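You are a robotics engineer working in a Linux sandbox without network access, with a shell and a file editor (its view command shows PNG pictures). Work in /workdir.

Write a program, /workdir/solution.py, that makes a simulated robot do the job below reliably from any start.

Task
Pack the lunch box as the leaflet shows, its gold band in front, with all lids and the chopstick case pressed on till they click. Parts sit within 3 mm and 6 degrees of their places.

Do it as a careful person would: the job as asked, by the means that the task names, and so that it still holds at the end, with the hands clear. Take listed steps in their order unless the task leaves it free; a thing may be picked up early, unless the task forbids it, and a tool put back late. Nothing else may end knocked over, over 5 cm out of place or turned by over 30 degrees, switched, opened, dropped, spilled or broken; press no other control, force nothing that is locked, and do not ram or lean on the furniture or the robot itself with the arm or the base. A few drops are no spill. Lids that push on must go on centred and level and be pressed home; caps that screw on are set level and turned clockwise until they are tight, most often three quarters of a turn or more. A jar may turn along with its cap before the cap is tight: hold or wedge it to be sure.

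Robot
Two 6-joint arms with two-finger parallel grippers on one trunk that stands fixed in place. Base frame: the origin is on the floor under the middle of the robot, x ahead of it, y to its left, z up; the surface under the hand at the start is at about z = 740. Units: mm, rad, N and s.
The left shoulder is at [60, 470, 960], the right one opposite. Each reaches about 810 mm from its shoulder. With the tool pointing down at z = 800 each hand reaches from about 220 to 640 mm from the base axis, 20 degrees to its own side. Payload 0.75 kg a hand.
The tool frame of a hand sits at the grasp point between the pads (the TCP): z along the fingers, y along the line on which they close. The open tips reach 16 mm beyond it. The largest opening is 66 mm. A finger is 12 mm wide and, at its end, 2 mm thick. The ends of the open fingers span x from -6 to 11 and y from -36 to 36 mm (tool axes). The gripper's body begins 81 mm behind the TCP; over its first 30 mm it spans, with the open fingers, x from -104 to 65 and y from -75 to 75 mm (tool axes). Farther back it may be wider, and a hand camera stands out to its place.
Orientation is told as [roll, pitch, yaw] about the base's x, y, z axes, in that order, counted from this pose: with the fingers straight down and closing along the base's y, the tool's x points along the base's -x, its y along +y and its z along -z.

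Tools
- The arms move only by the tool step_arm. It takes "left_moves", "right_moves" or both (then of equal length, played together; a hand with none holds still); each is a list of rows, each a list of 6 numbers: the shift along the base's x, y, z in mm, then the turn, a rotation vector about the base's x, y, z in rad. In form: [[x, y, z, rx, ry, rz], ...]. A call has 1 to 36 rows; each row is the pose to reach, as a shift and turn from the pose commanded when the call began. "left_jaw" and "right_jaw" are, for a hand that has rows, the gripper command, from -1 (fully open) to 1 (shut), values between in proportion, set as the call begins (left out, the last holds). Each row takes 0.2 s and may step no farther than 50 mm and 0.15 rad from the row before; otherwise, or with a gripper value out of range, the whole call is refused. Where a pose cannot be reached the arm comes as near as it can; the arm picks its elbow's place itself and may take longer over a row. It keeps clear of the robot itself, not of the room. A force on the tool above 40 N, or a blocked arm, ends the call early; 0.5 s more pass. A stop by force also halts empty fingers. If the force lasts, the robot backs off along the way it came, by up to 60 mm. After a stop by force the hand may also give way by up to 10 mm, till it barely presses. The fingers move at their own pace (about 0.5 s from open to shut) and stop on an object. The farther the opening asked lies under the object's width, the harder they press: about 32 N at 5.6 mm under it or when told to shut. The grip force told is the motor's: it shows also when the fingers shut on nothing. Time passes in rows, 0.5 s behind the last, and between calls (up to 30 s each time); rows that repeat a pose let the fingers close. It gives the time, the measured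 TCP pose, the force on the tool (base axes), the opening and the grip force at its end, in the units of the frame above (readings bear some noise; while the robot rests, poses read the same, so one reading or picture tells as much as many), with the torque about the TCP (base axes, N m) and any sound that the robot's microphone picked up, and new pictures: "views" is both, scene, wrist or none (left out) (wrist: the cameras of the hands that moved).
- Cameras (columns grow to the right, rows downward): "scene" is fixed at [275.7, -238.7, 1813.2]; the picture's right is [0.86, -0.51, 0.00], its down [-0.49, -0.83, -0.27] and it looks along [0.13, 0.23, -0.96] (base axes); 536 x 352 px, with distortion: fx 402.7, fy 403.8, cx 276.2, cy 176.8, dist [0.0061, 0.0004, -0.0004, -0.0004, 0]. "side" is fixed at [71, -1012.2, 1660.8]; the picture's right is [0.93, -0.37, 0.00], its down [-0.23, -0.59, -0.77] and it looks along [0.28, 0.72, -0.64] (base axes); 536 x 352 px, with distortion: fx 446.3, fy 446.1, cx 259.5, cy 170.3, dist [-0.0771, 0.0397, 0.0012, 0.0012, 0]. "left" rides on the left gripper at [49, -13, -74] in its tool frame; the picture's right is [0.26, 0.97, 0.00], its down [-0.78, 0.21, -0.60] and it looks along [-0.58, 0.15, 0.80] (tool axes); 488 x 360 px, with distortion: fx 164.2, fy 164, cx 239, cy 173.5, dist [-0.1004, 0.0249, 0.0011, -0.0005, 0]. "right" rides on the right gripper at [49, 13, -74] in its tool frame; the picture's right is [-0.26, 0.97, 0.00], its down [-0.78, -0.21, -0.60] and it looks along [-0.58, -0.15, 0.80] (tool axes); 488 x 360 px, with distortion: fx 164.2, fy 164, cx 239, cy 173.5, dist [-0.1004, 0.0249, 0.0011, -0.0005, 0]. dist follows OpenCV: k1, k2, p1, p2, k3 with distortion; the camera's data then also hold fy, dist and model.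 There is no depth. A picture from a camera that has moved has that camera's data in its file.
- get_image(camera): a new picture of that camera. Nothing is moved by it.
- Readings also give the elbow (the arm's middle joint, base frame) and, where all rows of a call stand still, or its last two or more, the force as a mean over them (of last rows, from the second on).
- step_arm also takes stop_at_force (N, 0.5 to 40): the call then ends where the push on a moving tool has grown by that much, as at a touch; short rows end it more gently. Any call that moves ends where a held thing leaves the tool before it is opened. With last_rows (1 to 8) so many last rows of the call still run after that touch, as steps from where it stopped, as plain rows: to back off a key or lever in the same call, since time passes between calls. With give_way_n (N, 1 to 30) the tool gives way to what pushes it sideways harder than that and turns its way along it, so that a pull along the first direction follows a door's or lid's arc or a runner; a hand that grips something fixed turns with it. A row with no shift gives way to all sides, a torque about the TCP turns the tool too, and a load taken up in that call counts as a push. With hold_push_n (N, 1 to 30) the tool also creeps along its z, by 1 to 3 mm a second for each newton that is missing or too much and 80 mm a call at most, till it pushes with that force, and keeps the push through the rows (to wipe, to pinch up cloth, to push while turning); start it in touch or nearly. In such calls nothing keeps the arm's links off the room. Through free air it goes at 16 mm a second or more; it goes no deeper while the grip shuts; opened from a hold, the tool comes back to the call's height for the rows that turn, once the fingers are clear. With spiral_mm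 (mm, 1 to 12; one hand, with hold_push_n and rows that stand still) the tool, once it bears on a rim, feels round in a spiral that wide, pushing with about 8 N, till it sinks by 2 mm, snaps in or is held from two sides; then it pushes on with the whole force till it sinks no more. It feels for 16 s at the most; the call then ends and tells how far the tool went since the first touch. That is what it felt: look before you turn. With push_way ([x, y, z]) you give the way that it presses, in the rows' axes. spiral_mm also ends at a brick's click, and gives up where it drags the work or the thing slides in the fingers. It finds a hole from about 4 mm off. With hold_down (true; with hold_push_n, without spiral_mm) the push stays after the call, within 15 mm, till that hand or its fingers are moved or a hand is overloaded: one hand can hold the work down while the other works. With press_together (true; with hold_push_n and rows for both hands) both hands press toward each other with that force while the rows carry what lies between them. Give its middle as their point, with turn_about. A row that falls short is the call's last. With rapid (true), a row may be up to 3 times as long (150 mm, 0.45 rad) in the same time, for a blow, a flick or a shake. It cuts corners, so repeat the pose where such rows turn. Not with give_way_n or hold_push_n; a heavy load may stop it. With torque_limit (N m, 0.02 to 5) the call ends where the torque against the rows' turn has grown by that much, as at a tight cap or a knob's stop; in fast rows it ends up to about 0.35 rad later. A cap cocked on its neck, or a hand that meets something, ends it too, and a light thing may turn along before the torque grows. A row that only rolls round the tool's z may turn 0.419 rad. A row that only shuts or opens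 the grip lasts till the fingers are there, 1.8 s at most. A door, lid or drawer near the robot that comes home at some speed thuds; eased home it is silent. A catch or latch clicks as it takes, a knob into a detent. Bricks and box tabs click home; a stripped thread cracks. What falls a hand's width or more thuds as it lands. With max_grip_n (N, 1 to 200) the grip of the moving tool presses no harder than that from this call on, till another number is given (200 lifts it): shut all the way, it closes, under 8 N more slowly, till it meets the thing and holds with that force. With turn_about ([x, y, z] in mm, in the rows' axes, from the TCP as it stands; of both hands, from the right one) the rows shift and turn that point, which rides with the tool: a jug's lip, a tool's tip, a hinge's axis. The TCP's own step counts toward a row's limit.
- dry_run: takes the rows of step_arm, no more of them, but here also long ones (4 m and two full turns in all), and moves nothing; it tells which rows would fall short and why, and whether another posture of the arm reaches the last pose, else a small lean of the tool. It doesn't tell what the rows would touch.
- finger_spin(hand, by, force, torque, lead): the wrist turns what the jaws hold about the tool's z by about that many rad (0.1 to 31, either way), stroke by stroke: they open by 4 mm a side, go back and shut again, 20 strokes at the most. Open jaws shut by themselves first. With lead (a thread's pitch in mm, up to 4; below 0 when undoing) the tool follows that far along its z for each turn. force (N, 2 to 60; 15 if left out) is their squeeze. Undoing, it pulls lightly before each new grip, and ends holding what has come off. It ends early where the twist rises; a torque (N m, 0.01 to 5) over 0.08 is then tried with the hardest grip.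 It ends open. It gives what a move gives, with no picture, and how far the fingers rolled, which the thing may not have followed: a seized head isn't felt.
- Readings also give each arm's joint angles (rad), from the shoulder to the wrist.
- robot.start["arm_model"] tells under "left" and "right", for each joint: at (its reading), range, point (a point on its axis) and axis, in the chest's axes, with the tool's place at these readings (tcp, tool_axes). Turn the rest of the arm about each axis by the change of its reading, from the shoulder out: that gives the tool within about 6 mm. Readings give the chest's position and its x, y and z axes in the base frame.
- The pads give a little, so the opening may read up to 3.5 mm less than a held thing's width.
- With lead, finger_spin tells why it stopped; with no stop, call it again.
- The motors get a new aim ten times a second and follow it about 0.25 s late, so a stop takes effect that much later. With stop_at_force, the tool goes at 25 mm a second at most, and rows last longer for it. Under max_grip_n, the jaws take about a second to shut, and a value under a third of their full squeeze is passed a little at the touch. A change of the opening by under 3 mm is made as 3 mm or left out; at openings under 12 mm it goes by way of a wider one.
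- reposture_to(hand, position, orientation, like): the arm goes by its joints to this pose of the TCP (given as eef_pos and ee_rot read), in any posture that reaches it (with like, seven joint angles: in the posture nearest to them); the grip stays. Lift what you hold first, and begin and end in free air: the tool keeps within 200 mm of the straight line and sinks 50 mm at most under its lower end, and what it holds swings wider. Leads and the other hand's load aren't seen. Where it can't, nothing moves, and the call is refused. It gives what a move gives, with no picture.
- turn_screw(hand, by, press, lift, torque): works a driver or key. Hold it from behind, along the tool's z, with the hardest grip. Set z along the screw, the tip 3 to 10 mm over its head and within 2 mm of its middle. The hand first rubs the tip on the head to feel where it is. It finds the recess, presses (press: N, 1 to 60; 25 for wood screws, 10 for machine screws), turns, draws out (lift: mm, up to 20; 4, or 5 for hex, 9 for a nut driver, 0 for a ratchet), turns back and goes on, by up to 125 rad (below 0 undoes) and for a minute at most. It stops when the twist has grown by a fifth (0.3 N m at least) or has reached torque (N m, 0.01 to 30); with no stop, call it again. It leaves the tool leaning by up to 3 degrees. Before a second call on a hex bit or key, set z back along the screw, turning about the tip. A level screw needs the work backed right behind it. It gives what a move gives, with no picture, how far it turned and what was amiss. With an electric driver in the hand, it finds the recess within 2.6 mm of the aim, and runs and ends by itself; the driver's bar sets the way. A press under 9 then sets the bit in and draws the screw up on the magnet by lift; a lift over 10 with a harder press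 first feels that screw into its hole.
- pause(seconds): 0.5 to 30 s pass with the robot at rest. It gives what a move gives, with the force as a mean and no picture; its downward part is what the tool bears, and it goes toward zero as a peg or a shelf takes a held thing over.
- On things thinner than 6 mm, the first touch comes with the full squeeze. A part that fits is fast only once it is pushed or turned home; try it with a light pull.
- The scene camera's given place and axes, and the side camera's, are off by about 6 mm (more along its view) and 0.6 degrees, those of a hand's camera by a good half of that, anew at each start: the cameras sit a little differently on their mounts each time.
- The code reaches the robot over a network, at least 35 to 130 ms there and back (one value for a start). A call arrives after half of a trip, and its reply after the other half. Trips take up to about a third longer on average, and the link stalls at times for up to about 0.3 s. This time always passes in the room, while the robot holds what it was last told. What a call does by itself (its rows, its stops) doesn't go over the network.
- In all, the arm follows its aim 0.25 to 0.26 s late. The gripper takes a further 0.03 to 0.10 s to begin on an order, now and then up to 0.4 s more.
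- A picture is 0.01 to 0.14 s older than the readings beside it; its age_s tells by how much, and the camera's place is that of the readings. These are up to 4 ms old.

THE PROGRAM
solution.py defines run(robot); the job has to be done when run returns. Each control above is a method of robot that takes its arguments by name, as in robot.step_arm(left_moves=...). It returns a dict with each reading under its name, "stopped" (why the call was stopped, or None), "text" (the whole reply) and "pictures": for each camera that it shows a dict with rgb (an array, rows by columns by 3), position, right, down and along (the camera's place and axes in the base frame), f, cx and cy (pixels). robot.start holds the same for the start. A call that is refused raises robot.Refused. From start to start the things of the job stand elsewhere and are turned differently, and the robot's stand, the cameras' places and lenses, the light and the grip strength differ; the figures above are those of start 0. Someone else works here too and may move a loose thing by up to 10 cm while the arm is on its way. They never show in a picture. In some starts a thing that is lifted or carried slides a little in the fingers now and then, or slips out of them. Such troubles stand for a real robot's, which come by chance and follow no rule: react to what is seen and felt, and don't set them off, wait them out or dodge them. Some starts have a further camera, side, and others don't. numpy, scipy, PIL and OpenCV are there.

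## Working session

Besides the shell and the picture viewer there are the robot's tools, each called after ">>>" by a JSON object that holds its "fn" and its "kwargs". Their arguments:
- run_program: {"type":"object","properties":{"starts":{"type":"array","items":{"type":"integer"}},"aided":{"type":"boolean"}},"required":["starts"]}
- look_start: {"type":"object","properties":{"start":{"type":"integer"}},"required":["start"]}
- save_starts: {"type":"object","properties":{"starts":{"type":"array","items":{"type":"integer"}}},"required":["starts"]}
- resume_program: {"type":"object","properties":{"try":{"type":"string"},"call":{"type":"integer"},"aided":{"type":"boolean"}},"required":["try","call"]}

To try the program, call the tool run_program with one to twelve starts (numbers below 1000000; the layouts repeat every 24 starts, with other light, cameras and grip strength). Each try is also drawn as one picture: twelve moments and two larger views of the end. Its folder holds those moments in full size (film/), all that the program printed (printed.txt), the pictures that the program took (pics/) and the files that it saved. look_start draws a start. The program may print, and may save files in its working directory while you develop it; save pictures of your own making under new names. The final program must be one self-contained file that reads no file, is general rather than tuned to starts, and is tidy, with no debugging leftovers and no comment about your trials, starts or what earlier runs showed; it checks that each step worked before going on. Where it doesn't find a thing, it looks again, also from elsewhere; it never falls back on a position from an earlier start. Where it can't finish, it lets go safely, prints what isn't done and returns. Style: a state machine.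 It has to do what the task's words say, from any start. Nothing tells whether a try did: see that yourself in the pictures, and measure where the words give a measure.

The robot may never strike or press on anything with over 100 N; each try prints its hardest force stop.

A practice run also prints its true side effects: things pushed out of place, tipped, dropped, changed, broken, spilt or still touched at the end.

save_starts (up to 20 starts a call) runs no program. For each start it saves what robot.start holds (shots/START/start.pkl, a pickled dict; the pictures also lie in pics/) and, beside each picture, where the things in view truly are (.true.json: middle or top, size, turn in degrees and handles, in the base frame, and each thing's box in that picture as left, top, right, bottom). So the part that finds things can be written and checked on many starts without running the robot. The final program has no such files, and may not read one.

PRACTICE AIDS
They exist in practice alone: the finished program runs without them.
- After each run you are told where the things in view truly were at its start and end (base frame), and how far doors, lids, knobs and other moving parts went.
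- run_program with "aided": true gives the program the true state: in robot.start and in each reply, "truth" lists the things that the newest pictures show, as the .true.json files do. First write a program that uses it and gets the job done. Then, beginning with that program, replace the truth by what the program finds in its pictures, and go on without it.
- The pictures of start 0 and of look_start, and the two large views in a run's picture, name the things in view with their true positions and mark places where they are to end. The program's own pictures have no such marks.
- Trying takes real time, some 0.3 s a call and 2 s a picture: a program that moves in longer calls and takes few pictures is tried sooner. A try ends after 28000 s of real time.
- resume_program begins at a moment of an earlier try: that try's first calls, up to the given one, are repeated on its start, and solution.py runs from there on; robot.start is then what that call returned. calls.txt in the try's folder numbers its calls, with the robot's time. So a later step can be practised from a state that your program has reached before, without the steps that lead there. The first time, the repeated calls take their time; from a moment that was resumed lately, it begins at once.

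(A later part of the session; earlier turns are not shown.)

```bash
cd /workdir; cat src/c_view.py src/d_box.py
```

```text
# ---------------------------------------------------------------- pictures

# A finger's outline as the camera sees it, and corners of its hull; y counts from the pad.
FINGER_OUTLINE = np.array([[-24.1, 5.85, -45.0], [-2.2, -0.1, 16.0], [7.9, 0.1, 16.0], [15.2, 17.55, -22.0]])
FINGER_HULLS = (np.vstack([FINGER_OUTLINE, [[-27, 6, -58], [-27, 26, -58], [0, 7, -75]]]),
                np.array([[15, 3, -22], [15, 17.5, -22], [24, 23, -40], [32, 27, -54], [32, 6, -54], [24, 27, -72],
                          [-14, 6, -75], [-27, 26, -58]]))


def camera_pose(picture):
    axes = np.array([picture["right"], picture["down"], picture["along"]], float).T
    return np.array(picture["position"], float), Rotation.from_matrix(axes).as_matrix()


def sample(image, pixels):
    return map_coordinates(image, [pixels[..., 1], pixels[..., 0]], order=1, mode="nearest")


class View:
    """A hand camera's picture with the arm's readings, so that it follows each new calibration."""

    def __init__(self, picture, arm):
        self.arm, self.q, self.width = arm, arm.q, arm.width
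        self.rgb = np.asarray(picture["rgb"], np.float32)
        self.focal = np.array([picture["f"], picture.get("fy", picture["f"])])
        self.centre = np.array([picture["cx"], picture["cy"]]) - 0.5
        self.distortion = np.array(picture.get("dist", np.zeros(5)), float)
        self.features = {}
        self.update()

    def update(self):
        self.tool = self.arm.pose_at(self.q)
        self.camera = compose(self.tool, self.arm.mount)
        self.hidden = np.zeros(self.rgb.shape[:2], np.float32)
        for side, hull in itertools.product((1, -1), FINGER_HULLS):
            self.hide(apply(self.tool, (hull + [0, self.width / 2, 0]) * [1, side, 1]), self.hidden)
        self.hidden[-40:] = 1

    def hide(self, corners, mask, margin=3):
        """Mark in a mask the part of the picture that a convex body with these corners covers."""
        local = (corners - self.camera[0]) @ self.camera[1]
        hull = cv2.convexHull((local[:, :2] / np.maximum(local[:, 2:], 2.0)).astype(np.float32))[:, 0]
        rim = (hull[:, None] + np.linspace(0, 1, 40)[:, None] * (np.roll(hull, -1, 0) - hull)[:, None]).reshape(-1, 2)
        polygon = self.pixels(np.c_[rim, np.ones(len(rim))]).round().astype(np.int32)
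        cv2.fillPoly(mask, [polygon], 1.0)
        cv2.polylines(mask, [polygon], True, 1.0, 2 * margin)

    def project(self, points):
        return self.pixels((points - self.camera[0]) @ self.camera[1])

    def pixels(self, local):
        depth = np.maximum(local[..., 2], np.hypot(local[..., 0], local[..., 1]) / 2.6 + 1e-6)
        x, y = local[..., 0] / depth, local[..., 1] / depth
        k1, k2, p1, p2, k3 = self.distortion
        r2 = x * x + y * y
        gain = 1 + r2 * (k1 + r2 * (k2 + r2 * k3))
        return np.stack([x * gain + 2 * p1 * x * y + p2 * (r2 + 2 * x * x),
                         y * gain + p1 * (r2 + 2 * y * y) + 2 * p2 * x * y], -1) * self.focal + self.centre

    def shows(self, pixels, hidden=None):
        height, width = self.hidden.shape
        inside = (pixels > 1).all(-1) & (pixels[..., 0] < width - 2) & (pixels[..., 1] < height - 2)
        return inside & (sample(self.hidden if hidden is None else hidden, pixels) == 0)

    def darkness(self):
        return -cv2.GaussianBlur(self.rgb.mean(2), (0, 0), 0.6) / 120

    def colours(self):
        """Red, green and blue, with the table at about one in each."""
        if "colours" not in self.features:
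            rgb = cv2.GaussianBlur(self.rgb, (0, 0), 0.6) / self.arm.tint
            pale = (np.ptp(rgb, axis=2) < 0.15 * rgb.mean(2)) & (self.hidden == 0)
            level = np.clip(np.percentile(np.r_[rgb[pale].mean(1), 150.0], 80), 130.0, 220.0)
            self.features["colours"] = np.moveaxis(rgb / level, 2, 0).astype(np.float32)
        return self.features["colours"]

    def hues(self):
        """Logarithms of red over green and of blue over green."""
        red, green, blue = self.colours() + 0.025
        return np.log(red / green), np.log(blue / green)


def polyline(corners, outward, spacing=5.0, trim=2.0):
    """Points along straight edges, with their directions and a way out of the body for each."""
    rows = []
    for (a, b), out in zip(corners, outward):
        a, b = np.array(a, float), np.array(b, float)
        size = length(b - a)
        for t in np.linspace(trim, size - trim, max(2, int(size / spacing))):
            rows.append([a + (b - a) * t / size, (b - a) / size, out])
    return np.array(rows, float).reshape(-1, 3, 3)


def block_outline(low, high, eye, feet=True, spacing=5.0):
    """The silhouette of a block between two corners, seen from eye; without feet, its top edges alone."""
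    low, high = np.array(low, float), np.array(high, float)
    edges, outward = [], []
    for axis, (s, t) in itertools.product(range(3), itertools.product((-1, 1), repeat=2)):
        u, v = (axis + 1) % 3, (axis + 2) % 3
        out = np.zeros(3)
        out[u], out[v] = s, t
        a, b = np.where(out > 0, high, low), np.where(out < 0, low, high)
        if (s * (eye[u] - a[u]) > 0) != (t * (eye[v] - a[v]) > 0) and (feet or out[2] > 0):
            edges.append((a, b))
            outward.append(out)
    return polyline(edges, outward, spacing)


def hull_outline(corners, eye, spacing=2.5):
    """The silhouette of a convex body with these corners, seen from eye."""
    middle = corners.mean(0)
    along = (middle - eye) / length(middle - eye)
    right = np.cross(along, np.eye(3)[abs(along).argmin()])
    rays = corners - eye
    flat = rays @ np.array([right, np.cross(along, right)]).T / (rays @ along)[:, None]
    starts = corners[cv2.convexHull(flat.astype(np.float32), returnPoints=False)[:, 0]]
    edges = np.roll(starts, -1, 0) - starts
    sizes = np.linalg.norm(np.cross(edges, along), axis=1)
    ends = np.cumsum(sizes)
    ticks = np.arange(spacing / 2, ends[-1], spacing)
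    which = np.searchsorted(ends, ticks)
    points = starts[which] + edges[which] * (1 - (ends[which] - ticks) / sizes[which])[:, None]
    return np.stack([points, edges[which] / sizes[which, None], (points - middle) / 10], 1)


def lathe(*profile):
    """Corners of a body of revolution, from (radius, height) pairs."""
    angles = np.linspace(0, 2 * np.pi, 60, endpoint=False)
    return np.array([[radius * np.cos(a), radius * np.sin(a), height] for radius, height in profile for a in angles])


def block(size, foot=0.0):
    """Corners of a block that stands on its frame's origin, or on a foot of this height."""
    return np.array(list(itertools.product((-size[0] / 2, size[0] / 2), (-size[1] / 2, size[1] / 2), (foot, size[2]))))


@dataclass
class Fit:
    pose: tuple
    information: np.ndarray     # about a step of the pose
    support: float              # share of the outline in view that lies on an edge
    count: int                  # points that do


@dataclass
class Sight:
    """Edges of a body to be looked for in a view."""
    view: View
    image: np.ndarray           # falls across them on the way out of the body
    outline: callable           # the eye's place -> their points, in the body's axes
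    hidden: np.ndarray = None   # where not to look, if not just behind the fingers
    ridge: bool = False         # the image peaks on them instead

    def find(self, pose, reach, least):
        """For each point of the outline, the nearby place where the image shows such an edge most clearly."""
        view, outline = self.view, self.outline(apply(inverse(pose), self.view.camera[0]))
        points = apply(pose, outline[:, 0])
        pixels = view.project(points)
        along = view.project(points + 0.5 * outline[:, 1] @ pose[1].T) - pixels
        normals = along[:, ::-1] * [1, -1] / (np.linalg.norm(along, axis=1, keepdims=True) + 1e-9)
        out = view.project(points + 0.5 * outline[:, 2] @ pose[1].T) - pixels
        normals *= np.sign((out * normals).sum(1))[:, None]
        steps = np.arange(-reach - 1, reach + 1.01, 0.5)
        probes = pixels[:, None] + steps[:, None] * normals[:, None]
        profile, shown = sample(self.image, probes), view.shows(probes, self.hidden)
        fall = (profile[:, 1:-1] if self.ridge else profile[:, :-2] - profile[:, 2:]) * (shown[:, :-2] & shown[:, 2:])
        best = np.clip((fall * (1 - 0.4 * abs(steps[1:-1]) / reach)).argmax(1), 1, fall.shape[1] - 2)
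        before, peak, after = (fall[np.arange(len(best)), best + k] for k in (-1, 0, 1))
        shift = steps[1:-1][best] + np.clip(0.25 * (before - after) / np.minimum(before - 2 * peak + after, -1e-6), -.5, .5)
        found = (peak > least) & (before > 0) & (after > 0)
        targets = pixels + shift[:, None] * normals
        return view, outline[found, 0], normals[found], targets[found], int(shown[:, len(steps) // 2].sum())


def fit_outline(sights, pose, spread, reaches=(8, 4, 2.5), least=0.08, roughness=0.4):
    """Move a body's pose till its outline lies on the edges in these sights.

    spread is how far the given pose may be off, along and about the base's axes.  reaches are the widths
    searched, in pixels; roughness is how far true edges stray.
    """
    guess, prior = pose, np.diag(1 / np.square(spread))
    information, errors, shown = np.zeros((6, 6)), np.zeros(0), 0
    for reach in reaches:
        edges = [sight.find(pose, reach, least) for sight in sights]
        shown = sum(edge[4] for edge in edges)

        def misses(trial):
            return np.concatenate([((view.project(apply(trial, points)) - targets) * normals).sum(1)
                                   for view, points, normals, targets, _ in edges])
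        errors = misses(pose)
        slope = np.array([(misses(nudged(pose, 1e-4 * e)) - errors) / 1e-4 for e in np.eye(6)]).T
        for width in np.geomspace(reach, max(roughness, reach / 6), 6):
            weights = 1 / (1 + (errors / (2 * width)) ** 2) ** 2 / (2 * max(roughness, width / 3)) ** 2
            information = slope.T @ (slope * weights[:, None])
            pull = slope.T @ (weights * errors) + prior @ difference(pose, guess)
            pose = nudged(pose, -np.linalg.solve(information + prior, pull))
            errors = misses(pose)
    count = int((abs(errors) < 2 * roughness).sum())
    return Fit(pose, information, count / max(shown, 1), count)


def finger_outline(width):
    edges, outward = [], []
    for side in (1, -1):
        corners = (FINGER_OUTLINE + [0, width / 2, 0]) * [1, side, 1]
        edges += zip(corners[:-1], corners[1:])
        outward += [[-1, -side, 0], [0, -side, 1], [1, side, 1]]
    return polyline(edges, outward, spacing=2.5)


def fit_mount(views):
    """How the camera sits on the hand, from the open fingers against the brightest of many backgrounds."""
    view = views[0]
    image = np.percentile([v.darkness() for v in views], 15, axis=0).astype(np.float32)
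    sight = Sight(view, image, lambda eye: finger_outline(view.width), hidden=np.zeros_like(image))
    fit = fit_outline([sight], view.tool, [4] * 3 + [0.003] * 3, (20, 12, 6, 3, 2), least=0.04, roughness=0.25)
    if fit.support < 0.5:
        raise Failed("the fingers are not seen by their camera")
    return compose(inverse(fit.pose), view.camera)


def grid_points(low, high, cell, height):
    """Points of a level grid: rows along x, columns along y."""
    x, y = np.meshgrid(np.arange(low[0], high[0], cell), np.arange(low[1], high[1], cell), indexing="ij")
    return np.stack([x, y, np.full_like(x, height, float)], -1)


def mosaic(views, feature, points, steepest=0.95):
    """A feature's mean at these points over the views that show them from steeply enough above, and where any does."""
    total, weights = np.zeros(points.shape[:2], np.float32), np.zeros(points.shape[:2], np.float32)
    for view in views:
        pixels = view.project(points).astype(np.float32)
        rays = points - view.camera[0]
        distance = np.linalg.norm(rays, axis=-1)
        weight = (view.shows(pixels) & (-rays[..., 2] > np.cos(steepest) * distance)) * (-rays[..., 2] / distance) ** 4
        total += weight * cv2.remap(feature(view), pixels[..., 0], pixels[..., 1], cv2.INTER_LINEAR)
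        weights += weight
    return total / (weights + 1e-9), weights > 0


def search(views, feature, size, height, low, high, round_shape=False, known=(), gap=5.0, cell=3.0, steepest=0.95):
    """Level places where a rectangle or disc of this size is high in a feature and its surround low.

    known lists (middle, radius) of discs to leave out.  Gives (contrast, pose) pairs, the best first.
    """
    points = grid_points(low, high, cell, height)
    values, shown = mosaic(views, feature, points, steepest)
    for middle, radius in known:
        shown &= np.linalg.norm((points - middle)[..., :2], axis=-1) > radius
    values, shown = values * shown, shown.astype(np.float32)
    border = 8.0 + 0.06 * min(size)
    half = int((np.hypot(*size) / 2 + gap + border) / cell) + 1
    offsets = np.stack(np.meshgrid(*[np.arange(-half, half + 1) * cell] * 2, indexing="ij"), -1)
    turns = [0.0] if round_shape else np.arange(0, np.pi, np.pi / (18 if size[0] < 3 * size[1] else 45))
    scores = []
    for yaw in turns:
        local = abs(offsets @ rot_z(yaw)[:2, :2])
        beyond = np.linalg.norm(local, axis=-1) - size[0] / 2 if round_shape else (local - np.array(size) / 2).max(-1)
        means, enough = [], True
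        for zone, least in ((beyond <= -min(gap, min(size) / 8), 0.55), ((beyond > gap) & (beyond < gap + border), 0.45)):
            kernel = (zone / zone.sum()).astype(np.float32)
            share = cv2.filter2D(shown, -1, kernel, borderType=cv2.BORDER_CONSTANT)
            means.append(cv2.filter2D(values, -1, kernel, borderType=cv2.BORDER_CONSTANT) / (share + 0.05))
            enough = enough & (share > least)
        scores.append(np.where(enough, means[0] - means[1], -1.0))
    best, which = np.max(scores, 0), np.argmax(scores, 0)
    found = []
    while best.max() > 0.1 and len(found) < 8:
        spot = np.unravel_index(best.argmax(), best.shape)
        pose = points[spot], rot_z(turns[which[spot]])
        found.append((float(best[spot]), pose))
        best[(abs((points - pose[0]) @ pose[1])[..., :2] < np.array(size) / 2 + 22).all(-1)] = -1
    return found
# ---------------------------------------------------------------- the box, and calibration against it

BOX = np.array([228.0, 173.0, 54.0])                # its frame: on the table, x to the right, the band at -y
FILLET = 1.5                                        # radius of its edges
BLEED = 0.0023                                      # angle by which bright things spill over dark ones
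WALL = 4.0                                          # thickness of its walls and floor
WORK_LOW, WORK_HIGH = np.array([130.0, -640.0]), np.array([820.0, 520.0])
GAZE = np.array([-0.15, 0.0, 1.0])                  # tool axes: toward the middle of what the fingers leave free


def box_outline(eye):
    """The rounded rim where it borders on what lies behind, but for the stretch over the gold band."""
    outline = block_outline(BOX * [-0.5, -0.5, 0], BOX * [0.5, 0.5, 1], eye, feet=False)
    if abs(eye[1]) > BOX[1] / 2 - 15:
        outline = outline[(outline[:, 2, 1] * eye[1] <= 0) | (abs(outline[:, 0, 0]) > 68)]
    points, along, out = np.moveaxis(outline, 1, 0)
    normals = np.cross(along, points - eye)
    normals /= np.linalg.norm(normals, axis=1, keepdims=True) * np.sign((normals * out).sum(1, keepdims=True))
    outline[:, 0] += FILLET * (normals - out) - BLEED * np.linalg.norm(points - eye, axis=1, keepdims=True) * normals
    return outline


def blackness(view):
    grey = -view.darkness()
    return np.clip((np.percentile(grey[view.hidden == 0], 80) * 0.62 - grey) / 0.25, 0, 1).astype(np.float32)


def search_box(view, low=WORK_LOW + [100, 150], high=WORK_HIGH):
    found = search([view], blackness, BOX[:2], TABLE + BOX[2] / 2, low, high, gap=22.0, cell=5.0, steepest=1.1)
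    if found and found[0][0] > 0.45:
        return flat_pose(*found[0][1][0][:2], TABLE, yaw_of(found[0][1]))
    return None


def fit_box(view, pose, spread, reaches=(8, 4, 2.5)):
    """Fit the rim wherever something bright lies beside it."""
    black = blackness(view)
    if reaches[0] > 8:
        pose = fit_outline([Sight(view, cv2.GaussianBlur(black, (0, 0), 1), box_outline)], pose, spread, reaches[:-2],
                           roughness=1.0).pose
        reaches = reaches[-2:]
    hidden = np.maximum(view.hidden, cv2.erode(black, np.ones((7, 7))) > 0)
    return fit_outline([Sight(view, view.darkness(), box_outline, hidden)], pose, spread, reaches, roughness=0.3)


def aimed(arm, eye, target, yaw):
    """The tool pose that puts the camera at eye and has it gaze at target, the camera's side toward yaw."""
    tool = hand_turn(yaw)
    gaze, wanted = tool @ GAZE / length(GAZE), (target - eye) / length(target - eye)
    axis = np.cross(gaze, wanted)
    tool = turn(axis / (length(axis) + 1e-9) * np.arccos(np.clip(gaze @ wanted, -1, 1))) @ tool
    return eye - tool @ arm.mount[0], tool


def view_pose(arm, target, height, back=0.0, aside=0.0, roll=0.0):
    """A pose for looking at target from this height over the table, shifted along the arm till it is in reach."""
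    toward = np.r_[arm.shoulder[:2] - target[:2], 0.0]
    toward /= length(toward)
    for extra in sorted(np.arange(-150.0, 500.0, 10.0), key=abs):
        eye = np.r_[target[:2], TABLE + height] + (back + extra) * toward + aside * np.cross(UP, toward)
        pose = aimed(arm, eye, target, np.arctan2(toward[1], toward[0]) + roll)
        if arm.margin(pose) > 10:
            return pose
    return rest_pose(arm)


def calibrate(arms, mounts, sightings, box):
    """Fit the arms' joint offsets, their cameras' mounts and the box's place to (view, fit) pairs of the box."""
    terms = []
    for view, fit in sightings:
        slack = view.arm.jacobian(view.q, apply(inverse(view.tool), fit.pose[0])) * [1, 1, 1, 2.5, 1.5, 2.5] * 1e-3
        weight = fit.information @ np.linalg.inv(np.eye(6) + slack @ slack.T @ fit.information)
        values, vectors = np.linalg.eigh((weight + weight.T) / 2)
        terms.append((view.arm, view.q, compose(inverse(view.camera), fit.pose),
                      (vectors * np.sqrt(np.maximum(values, 0))).T))
    spread = np.array([5, 5, 4, 0.003, 0.003, 0.012,                # the shoulder's pose
                       0, 0.008, 0.01, 0.06, 0.06, 0.06,            # the joints' offsets
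                       0.4, 0.3, 0.5, 0.003, 0.003, 0.002])         # the camera's mount, about the fingertips

    def install(x):
        for arm, mount, part in zip(arms, mounts, x[:-3].reshape(len(arms), -1) * spread):
            arm.base = nudged((arm.shoulder, np.eye(3)), part[:6])
            arm.offset = part[6:12]
            arm.mount = compose(nudged((TIP, np.eye(3)), part[12:]), (mount[0] - TIP, mount[1]))
        return nudged(box, np.array([x[-3], x[-2], 0, 0, 0, x[-1] / 100]))

    def misses(x):
        place = install(x)
        errors = [root @ difference(compose(compose(arm.pose_at(q), arm.mount), seen), place)
                  for arm, q, seen, root in terms]
        return np.concatenate([e / (1 + e @ e / 12) ** 0.35 for e in errors] + [x[:-3]])

    return install(least_squares(misses, np.zeros(len(arms) * len(spread) + 3), x_scale="jac", max_nfev=25).x)


def rest_pose(arm):
    return np.array([270.0, 400.0 * arm.sign, 1010.0]), hand_turn(np.pi)


def travel(arm, pose, height=900.0, pace=40.0):
    """Go to a pose with the tool at least at this height on the way, round what is out of reach."""
    here = arm.pose
    start, end = (raised(p, max(height - p[0][2], 0.0)) for p in (here, pose))
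    stops = [start, end]
    if min(arm.margin(arm.pose_at(q)) for q in arm.line(start, end, pace)) < 0:
        hub = np.array([330.0, 250.0 * arm.sign, max(height, 900.0)])
        stops[1:1] = [(hub, start[1]), (hub, end[1])]
    arm.move(*stops, pose, pace=pace)


def find_box(arms):
    """Where the box roughly is, by the cameras of hands that are not yet calibrated."""
    for y, x in itertools.product((0.0, -150.0, 150.0), (520.0, 400.0)):
        for arm in arms:
            travel(arm, view_pose(arm, np.array([x, y, TABLE]), 420.0, back=220.0))
            box = search_box(arm.look())
            travel(arm, rest_pose(arm))
            if box is not None:
                return box
    raise Failed("the lunch box is not found")


def aligned(pose, like):
    """The box's pose, turned end for end if that makes it agree with another."""
    return compose(pose, flat_pose(0, 0, 0, np.pi)) if pose[1][:, 0] @ like[1][:, 0] < 0 else pose


def tint_of(views):
    """The camera's colour cast, from the bright and pale things that it shows."""
    rgb = np.concatenate([view.rgb[view.hidden == 0][::7] for view in views])
    grey = rgb.mean(1)
    chosen = (grey > 110) & (rgb.max(1) < 245) & (np.ptp(rgb, axis=1) < 0.3 * grey) & (rgb[:, 1] < rgb[:, ::2].mean(1) * 1.07)
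    return np.median(rgb[chosen] / grey[chosen, None], 0)


def calibrate_arms(arms):
    """Look at the box from all round with each hand, and calibrate.  Gives the box's pose and the views."""
    box = find_box(arms)
    sightings = []
    for arm in arms:
        views = []
        for height, back, aside, roll in ((390, 60, 0, 0.0), (330, 40, 70, 0.9), (300, 0, 0, 1.7), (370, 0, -50, 2.5),
                                          (330, 230, -60, 0.7), (400, 280, 60, -0.6), (270, 80, -40, -0.2),
                                          (340, 40, -80, -1.0), (290, 0, 20, -1.7), (380, 60, 50, -2.5)):
            travel(arm, view_pose(arm, box[0] + 40 * UP, height, back, aside, roll))
            views.append(arm.look())
        travel(arm, rest_pose(arm))
        arm.tint = tint_of(views)
        sightings += views
    return solve_calibration(arms, sightings, box), sightings


def solve_calibration(arms, views, box):
    """Calibrate from these views of the box, leaving out those whose rim does not fit."""
    fingers = [fit_mount([view for view in views if view.arm is arm]) for arm in arms]
    for stage in range(3):
        if stage == 0:
            for arm, mount in zip(arms, fingers):
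                arm.mount = mount
        sightings = []
        for view in views:
            view.update()
            if stage == 0:
                guess = search_box(view, box[0][:2] - 260, box[0][:2] + 260)
                if guess is None:
                    continue
                fit = fit_box(view, aligned(guess, box), [15, 15, 8, 0.06, 0.06, 0.1], (16, 10, 6, 4, 2.5))
            else:
                fit = fit_box(view, box, [5, 5, 4, 0.02, 0.02, 0.02])
            if fit.support > 0.75 and fit.count > 40:
                sightings.append((view, fit))
        if any(sum(view.arm is arm for view, _ in sightings) < 4 for arm in arms):
            raise Failed("the arms cannot be calibrated on the box")
        box = calibrate(arms, fingers, sightings, box)
    for view in views:
        view.update()
    for arm in arms:
        arm.level(box[0], 0.0)
    return box
```

```bash
cd /workdir; cat src/e_parts.py src/f_scene.py
```

```text
# ---------------------------------------------------------------- the parts, and how they look

def ramp(values, start, end):
    return np.clip((values - start) / (end - start), 0, 1).astype(np.float32)


def is_red(view):
    return ramp(view.hues()[0], 0.45, 0.7)


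def is_green(view):
    warm, cool = view.hues()
    return ramp(warm, -0.2, -0.4) * ramp(cool, -0.3, -0.5)


def is_yellow(view):
    warm, cool = view.hues()
    return ramp(cool, -0.45, -0.65) * ramp(warm, 0.55, 0.4) * ramp(warm, -0.2, -0.05)


def is_brown(view):
    return ramp(view.hues()[0], 0.35, 0.55) * ramp(view.colours()[0], 1.0, 0.75)


def is_kimchi(view):
    return ramp(view.hues()[0], 0.22, 0.42) * ramp(view.colours()[0], 0.55, 0.85)


def is_white(view):
    return ramp(view.colours().min(0), 0.7, 1.05)


def is_black(view):
    return ramp(view.colours().max(0), 0.62, 0.42)


def redness(view):
    red, green, _ = view.colours()
    return red - 1.2 * green


def greenness(view):
    red, green, blue = view.colours()
    return 2 * green - red - blue


def yellowness(view):
    red, green, blue = view.colours()
    return (red + green) / 2 - blue


def brownness(view):
    red, _, blue = view.colours()
    return red - 1.3 * blue


def whiteness(view):
    return view.colours().min(0)


def rim_light(view):
    grey = whiteness(view)
    return 2 * cv2.morphologyEx(grey, cv2.MORPH_TOPHAT, cv2.getStructuringElement(cv2.MORPH_ELLIPSE, (5, 5)))


@dataclass(eq=False)
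class Kind:
    """A sort of part.  Its frame lies in the middle of its underside, x along its length."""
    name: str
    size: tuple
    colour: callable            # view -> 1 where the picture has its colour, else 0
    patch: tuple                # length, width and height of the level patch that has this colour
    edges: callable             # view -> image that falls across its outline
    corners: np.ndarray         # of the convex body whose silhouette is that outline
    roughness: float            # pixels by which its true outline strays
    pinch: tuple                # width and height at which the pads hold it
    squeeze: float              # N
    proud: float = 0.0          # how far it stands above its seat before it clicks

    @property
    def round(self):
        return self.size[0] == self.size[1]

    @property
    def edible(self):
        return self in (CROQUETTE, CHICKEN, RICE)

    @property
    def slots(self):
        return self in (LONG_DIVIDER, SHORT_DIVIDER)

    @property
    def snaps(self):
        return self in (CUP_LID, BOX_LID, CASE)

    def outline(self, eye):
        outline = hull_outline(self.corners, eye)
        if self is BOX_LID:
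            outline = outline[(abs(outline[:, 0, 1]) > 11) | (outline[:, 0, 2] < 20)]
        return outline


LONG_DIVIDER = Kind("long divider", (218, 4, 46), is_red, (218, 14, 32),
                    redness, block((218, 4, 46), 10), 0.4, (4, 35), 200)
SHORT_DIVIDER = Kind("short divider", (163, 4, 46), is_red, (163, 14, 32),
                     redness, block((163, 4, 46), 10), 0.4, (4, 35), 200)
CROQUETTE = Kind("croquette", (44, 44, 26), is_yellow, (44, 44, 14),
                 yellowness, lathe((16, 1), (21.1, 6), (22.7, 13), (21.1, 20), (16, 25)), 0.8, (42, 13.5), 3.5)
CHICKEN = Kind("chicken bite", (41, 41, 32), is_brown, (41, 41, 16),
               brownness, lathe((15.5, 1), (20, 7), (22, 16), (20, 25), (15.5, 31)), 1.5, (39, 15.5), 3.5)
RICE = Kind("rice roll", (44, 44, 23), is_white, (42, 42, 23),
            whiteness, lathe((20.7, 23)), 0.4, (43, 18), 3)
CUP = Kind("kimchi cup", (41, 41, 28), is_kimchi, (31, 31, 22),
           rim_light, lathe((19.9, 28)), 0.5, (40, 21), 5)
CUP_LID = Kind("cup lid", (47, 47, 10), is_green, (47, 47, 7),
               greenness, lathe((23.4, 10)), 0.4, (47, 7), 7, 1.5)
BOX_LID = Kind("box lid", (236, 181, 35), is_black, (70, 28, 24),
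               View.darkness, block((70, 28, 35), 12), 0.4, (28, 22), 200, 2.0)
CASE = Kind("chopstick case", (190, 18, 18), is_yellow, (190, 18, 12),
            yellowness, block((190, 18, 18), 18), 0.4, (18, 14), 200, 5.0)
CASE_SEAT = 28.0                # height of the clip's floor over the lid's underside


@dataclass(eq=False)
class Part:
    kind: Kind
    place: tuple                # where the leaflet has it, in the frame of its base
    base: object = None         # the part that it is pressed onto, if that is not the box
    pose: tuple = None          # where it was last seen
    skin: np.ndarray = None     # the pattern on a food's top
    clicked: bool = False
    packed: bool = False
    flaw: str = None            # what was still amiss when it was left as it is
    tries: int = 0


def leaflet():
    """The parts in the order of the leaflet's steps."""
    floor, back, front, inner, outer = 4.0, 42.25, -42.25, 30.5, 81.5
    places = [(LONG_DIVIDER, 0, 0, floor, 0), (SHORT_DIVIDER, 0, 0, floor, np.pi / 2),
              (CROQUETTE, -inner, back, floor, 0), (CROQUETTE, -outer, back, floor, 0),
              (CHICKEN, outer, back, floor, 0), (CHICKEN, inner, back, floor, 0),
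              (RICE, -inner, front, floor, 0), (RICE, -outer, front, floor, 0),
              (CUP, inner, front, floor, 0), (CUP, outer, front, floor, 0)]
    parts = [Part(kind, flat_pose(*place)) for kind, *place in places]
    parts += [Part(CUP_LID, flat_pose(0, 0, 22.0), cup) for cup in parts[-2:]] + [Part(BOX_LID, flat_pose(0, 0, 46.0))]
    return parts + [Part(CASE, flat_pose(0, 0, CASE_SEAT), parts[-1])]


def fit_part(kind, views, pose, spread, reaches=(8, 4, 2.5), neighbours=()):
    """Fit a part's outline; spread is how far the pose may be off across, in height, in tilt and in yaw."""
    across, height, tilt, yaw = spread
    sights = [Sight(view, kind.edges(view), kind.outline, view.hidden.copy(), kind is CUP) for view in views]
    for sight, other in itertools.product(sights, neighbours):
        sight.view.hide(apply(other.pose, other.kind.corners), sight.hidden, margin=1)
    return fit_outline(sights, pose, [across, across, height, tilt, tilt, 1e-4 if kind.round else yaw],
                       [max(reach, 3 * kind.roughness) for reach in reaches], 0.06, kind.roughness)


def skin_of(kind, view, pose, half=11.9):
    """The fine pattern on a food's top, in a square of the food's frame."""
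    points = apply(pose, grid_points((-half, -half), (half + 0.1, half + 0.1), 0.7, kind.size[2] - 1.0))
    pixels = view.project(points).astype(np.float32)
    patch = np.log(cv2.remap(view.rgb, pixels[..., 0], pixels[..., 1], cv2.INTER_CUBIC).clip(0) + 25)
    return cv2.GaussianBlur(patch, (0, 0), 1.0) - cv2.GaussianBlur(patch, (0, 0), 4.0)


def fit_skin(kind, skin, view, pose, across, held):
    """Where a food with this skin lies, at most across from a pose, and how well it matches.

    A held food may hang lower, and is squeezed between the pads.
    """
    closing = pose[1].T @ view.tool[1][:, 1]
    squeeze = 1 - view.width / kind.size[0] if held else 0.0
    spread = np.array([1.5, 2.0] if held else [0.2, 0.1])

    def seen(step, half=11.9):
        squash = np.eye(3) - (squeeze + step[4] / 20) * np.outer(closing, closing)
        return skin_of(kind, view, compose(pose, (np.r_[step[:2], step[3]], squash @ rot_z(step[2] / 20))), half)

    def misses(step):
        pattern = seen(step)
        return np.r_[14 * (pattern / length(pattern) - skin / length(skin)).ravel(), step[3:] / spread]
    trials = []
    for yaw in np.radians(np.arange(-180, 180, 5)):
        match = cv2.matchTemplate(seen(np.array([0, 0, 20 * yaw, 0, 0]), 11.9 + across), skin, cv2.TM_CCOEFF_NORMED)
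        spot = 0.7 * np.array(np.unravel_index(match.argmax(), match.shape)) - across
        trials.append((match.max(), np.r_[rot_z(yaw)[:2, :2] @ spot, 20 * yaw, 0, 0]))
    step = max(trials, key=lambda trial: trial[0])[1]
    for _ in range(10):
        slope = np.array([(misses(step + 0.25 * e) - misses(step - 0.25 * e)) / 0.5 for e in np.eye(5)]).T
        step = step - np.linalg.lstsq(slope, misses(step), rcond=None)[0].clip(-1, 1)
    return compose(pose, flat_pose(step[0], step[1], step[3], step[2] / 20)), 1 - length(misses(step)[:-2] / 14) ** 2 / 2
# ---------------------------------------------------------------- what stands where

TRAY, HOLDER = (215.0, 165.0, 11.0), (226.0, 85.0, 14.0)
RIBS, CLIP = (13.0, 13.0, 44.0), (70.0, 28.0, 35.0)
LID_TOP = 12.0


def beyond(points, pose, size, is_round=False):
    """How far points lie outside the footprint of a block or cylinder."""
    local = abs((points - pose[0]) @ pose[1])[..., :2]
    return np.linalg.norm(local, axis=-1) - size[0] / 2 if is_round else (local - np.array(size[:2]) / 2).max(-1)


def footprint(pose, size):
    return apply(pose, polyline(*rectangle(size), spacing=8.0, trim=0.0)[:, 0])


def rectangle(size, height=0.0):
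    """The edges of a level rectangle, and their ways out."""
    corners = np.array([[1, 1, 0], [-1, 1, 0], [-1, -1, 0], [1, -1, 0]]) * [size[0] / 2, size[1] / 2, 0] + height * UP
    return list(zip(corners, np.roll(corners, -1, 0))), [[0, 1, 0], [-1, 0, 0], [0, -1, 0], [1, 0, 0]]


def banded(box, views):
    """The box's pose, turned end for end if need be so that the gold band is on its -y wall."""
    points = np.array([[x, -BOX[1] / 2, z] for x in range(-40, 41, 10) for z in range(14, 45, 5)], float)

    def gold(pose):
        facing = [view for view in views if apply(inverse(pose), view.camera[0])[1] < -BOX[1] / 2 - 60]
        values = [sample(yellowness(view), view.project(apply(pose, points))).mean() for view in facing
                  if view.shows(view.project(apply(pose, points))).mean() > 0.7]
        return np.median(values) if values else 0.03
    return max(box, compose(box, flat_pose(0, 0, 0, np.pi)), key=gold)


def table_edge(views):
    """The x of the table's front edge before the robot."""
    points = grid_points((150.0, -300.0), (420.0, 200.0), 3.0, TABLE)
    values, shown = mosaic(views, lambda view: ramp(view.colours()[2], 0.4, 0.75), points)
    profile = np.array([np.percentile(row[seen], 65) if seen.sum() > 10 else 0.0 for row, seen in zip(values, shown)])
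    return points[(profile[4:] - profile[:-4]).argmax() + 2, 0, 0]


class Scene:
    """The box, the parts and the things that they lie on."""

    def __init__(self, box, views):
        self.box = banded(box, views)
        self.edge = table_edge(views)
        self.parts = leaflet()
        self.lid = self.of(BOX_LID)[0]
        self.tray = self.holder = None

    def of(self, *kinds):
        return [part for part in self.parts if part.kind in kinds]

    def place_of(self, part):
        """Where a part is to go: on its base as that stands, or with its base once they are joined."""
        if part.base is None:
            return compose(self.box, part.place)
        return compose(self.place_of(part.base) if part.clicked and part.kind is CUP_LID else part.base.pose, part.place)

    def put(self, part, pose):
        """Note a part's new pose; what it is clicked onto comes along."""
        part.pose = pose
        if part.clicked and part.kind is CUP_LID:
            part.base.pose = compose(pose, inverse(part.place))

    def twins(self, part, pose):
        """The parts of the same small kind that stand near this pose, and could blur a part's outline there."""
        return [other for other in self.of(part.kind) if other is not part and other.pose is not None
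                and distance(other.pose, pose) < 120]

    def move_box(self, box):
        for part in self.parts:
            if part.pose is not None and part.pose[0][2] > TABLE + 2 and beyond(part.pose[0], self.box, BOX) < 0:
                part.pose = compose(box, compose(inverse(self.box), part.pose))
        self.box = box

    def ground(self, part, point):
        """The height at which a part rests here."""
        kind, lid = part.kind, self.lid.pose
        if kind.snaps and (part.base is None or part.base.packed):
            seat = compose(part.base.pose if part.base else self.box, part.place)[0]
            if length((point - seat)[:2]) < 14:
                return seat[2] + kind.proud * (not part.clicked)
        if kind is not BOX_LID and lid is not None and beyond(point, lid, BOX_LID.size) < 0:
            return lid[0][2] + LID_TOP
        if beyond(point, self.box, BOX) < 0:
            return TABLE + (WALL if kind.round or kind.slots else BOX[2])
        if self.tray is None:
            return TABLE + 4.0 * (kind.slots or kind.edible)
        return TABLE + 4.0 * (beyond(point, self.tray, TRAY) < 0 or beyond(point, self.holder, HOLDER) < 0)

    def candidates(self, part, views, low=WORK_LOW, high=WORK_HIGH):
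        """Where the views show a part of this one's kind that is none of the others, the clearest first."""
        kind = part.kind
        others = [other for other in self.parts if other is not part and other.pose is not None
                  and other.kind is not BOX_LID and other is not part.base
                  and not (other.packed and kind in (BOX_LID, CASE))]
        known = [(other.pose[0], kind.patch[0] / 2 + 2) for other in others if other.kind is kind]
        height = kind.patch[2] + (TABLE + 4 if part.pose is None else self.ground(part, part.pose[0]))
        for contrast, pose in search(views, kind.colour, kind.patch[:2], height, low, high, kind.round, known):
            pose = np.r_[pose[0][:2], self.ground(part, pose[0])], pose[1]
            if contrast < 0.35 or any(beyond(pose[0], o.pose, o.kind.size, o.kind.round) < 8 for o in others):
                continue
            nearest = sorted((view for view in views if view.shows(view.project(apply(pose, kind.corners))).mean() > 0.4),
                             key=lambda view: length((view.camera[0] - pose[0]) * [1, 1, 0.5]))[:3]
            if nearest:
                fit = fit_part(kind, nearest, pose, (8.0, 0.3, 1e-3, 0.1), (10, 6, 4, 2.5), self.twins(part, pose))
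                say('cand', kind.name, round(contrast, 2), fit.pose[0], round(fit.support, 2), fit.count) #dbg
                if fit.support > 0.55:
                    yield fit.pose

    def find_all(self, views):
        """Find the parts not yet found; tells whether all now are."""
        for part in self.parts:
            if part.pose is None:
                part.pose = next(self.candidates(part, views), None)
        if any(part.pose is None for part in self.parts):
            return False
        self.place_supports()
        return True

    def place_supports(self):
        """The tray and the holder, from what stands in them.  The foods lie square to their tray."""
        long, short = (part.pose for part in self.of(LONG_DIVIDER, SHORT_DIVIDER))
        self.holder = flat_pose(*(long[0] + short[0])[:2] / 2, TABLE, yaw_of(long))
        foods = self.of(CROQUETTE, CHICKEN, RICE)
        centres = np.array([part.pose[0] for part in foods])
        along = centres[4:].mean(0) - centres[:2].mean(0)
        self.tray = flat_pose(*centres.mean(0)[:2], TABLE, np.arctan2(along[1], along[0]))
        for part in foods:
            part.pose = part.pose[0], self.tray[1]

    def solids(self, without=(), walls=True):
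        """(pose, size, round) of all that a hand could run into."""
        solids = [(self.tray, TRAY, False), (self.holder, HOLDER, False)]
        for axis, side in itertools.product((0, 1), (1, -1)) if walls else ():
            size, middle = BOX.copy(), np.zeros(3)
            size[axis], middle[axis] = WALL, side * (BOX[axis] - WALL) / 2
            solids.append((compose(self.box, flat_pose(*middle)), size, False))
            solids.append((compose(self.box, flat_pose(*middle * (1 - 4 / BOX))), RIBS, False))
        for part in self.parts:
            if part is self.lid and part not in without:
                solids += [(part.pose, BOX_LID.size[:2] + (LID_TOP,), False), (part.pose, CLIP, False)]
            elif part not in without:
                solids.append((part.pose, part.kind.size, part.kind.round))
        return solids

    def top(self, without=()):
        return max(pose[0][2] + size[2] for pose, size, _ in self.solids(without))


def clearance(points, solids):
    """The least distance from these points to the table and to the solids that stand on it."""
    least = points[:, 2].min() - TABLE
    for pose, size, is_round in solids:
        low = points[points[:, 2] < pose[0][2] + size[2] + least]
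        if len(low):
            least = min(least, np.maximum(beyond(low, pose, size, is_round), low[:, 2] - pose[0][2] - size[2]).min())
    return least
```

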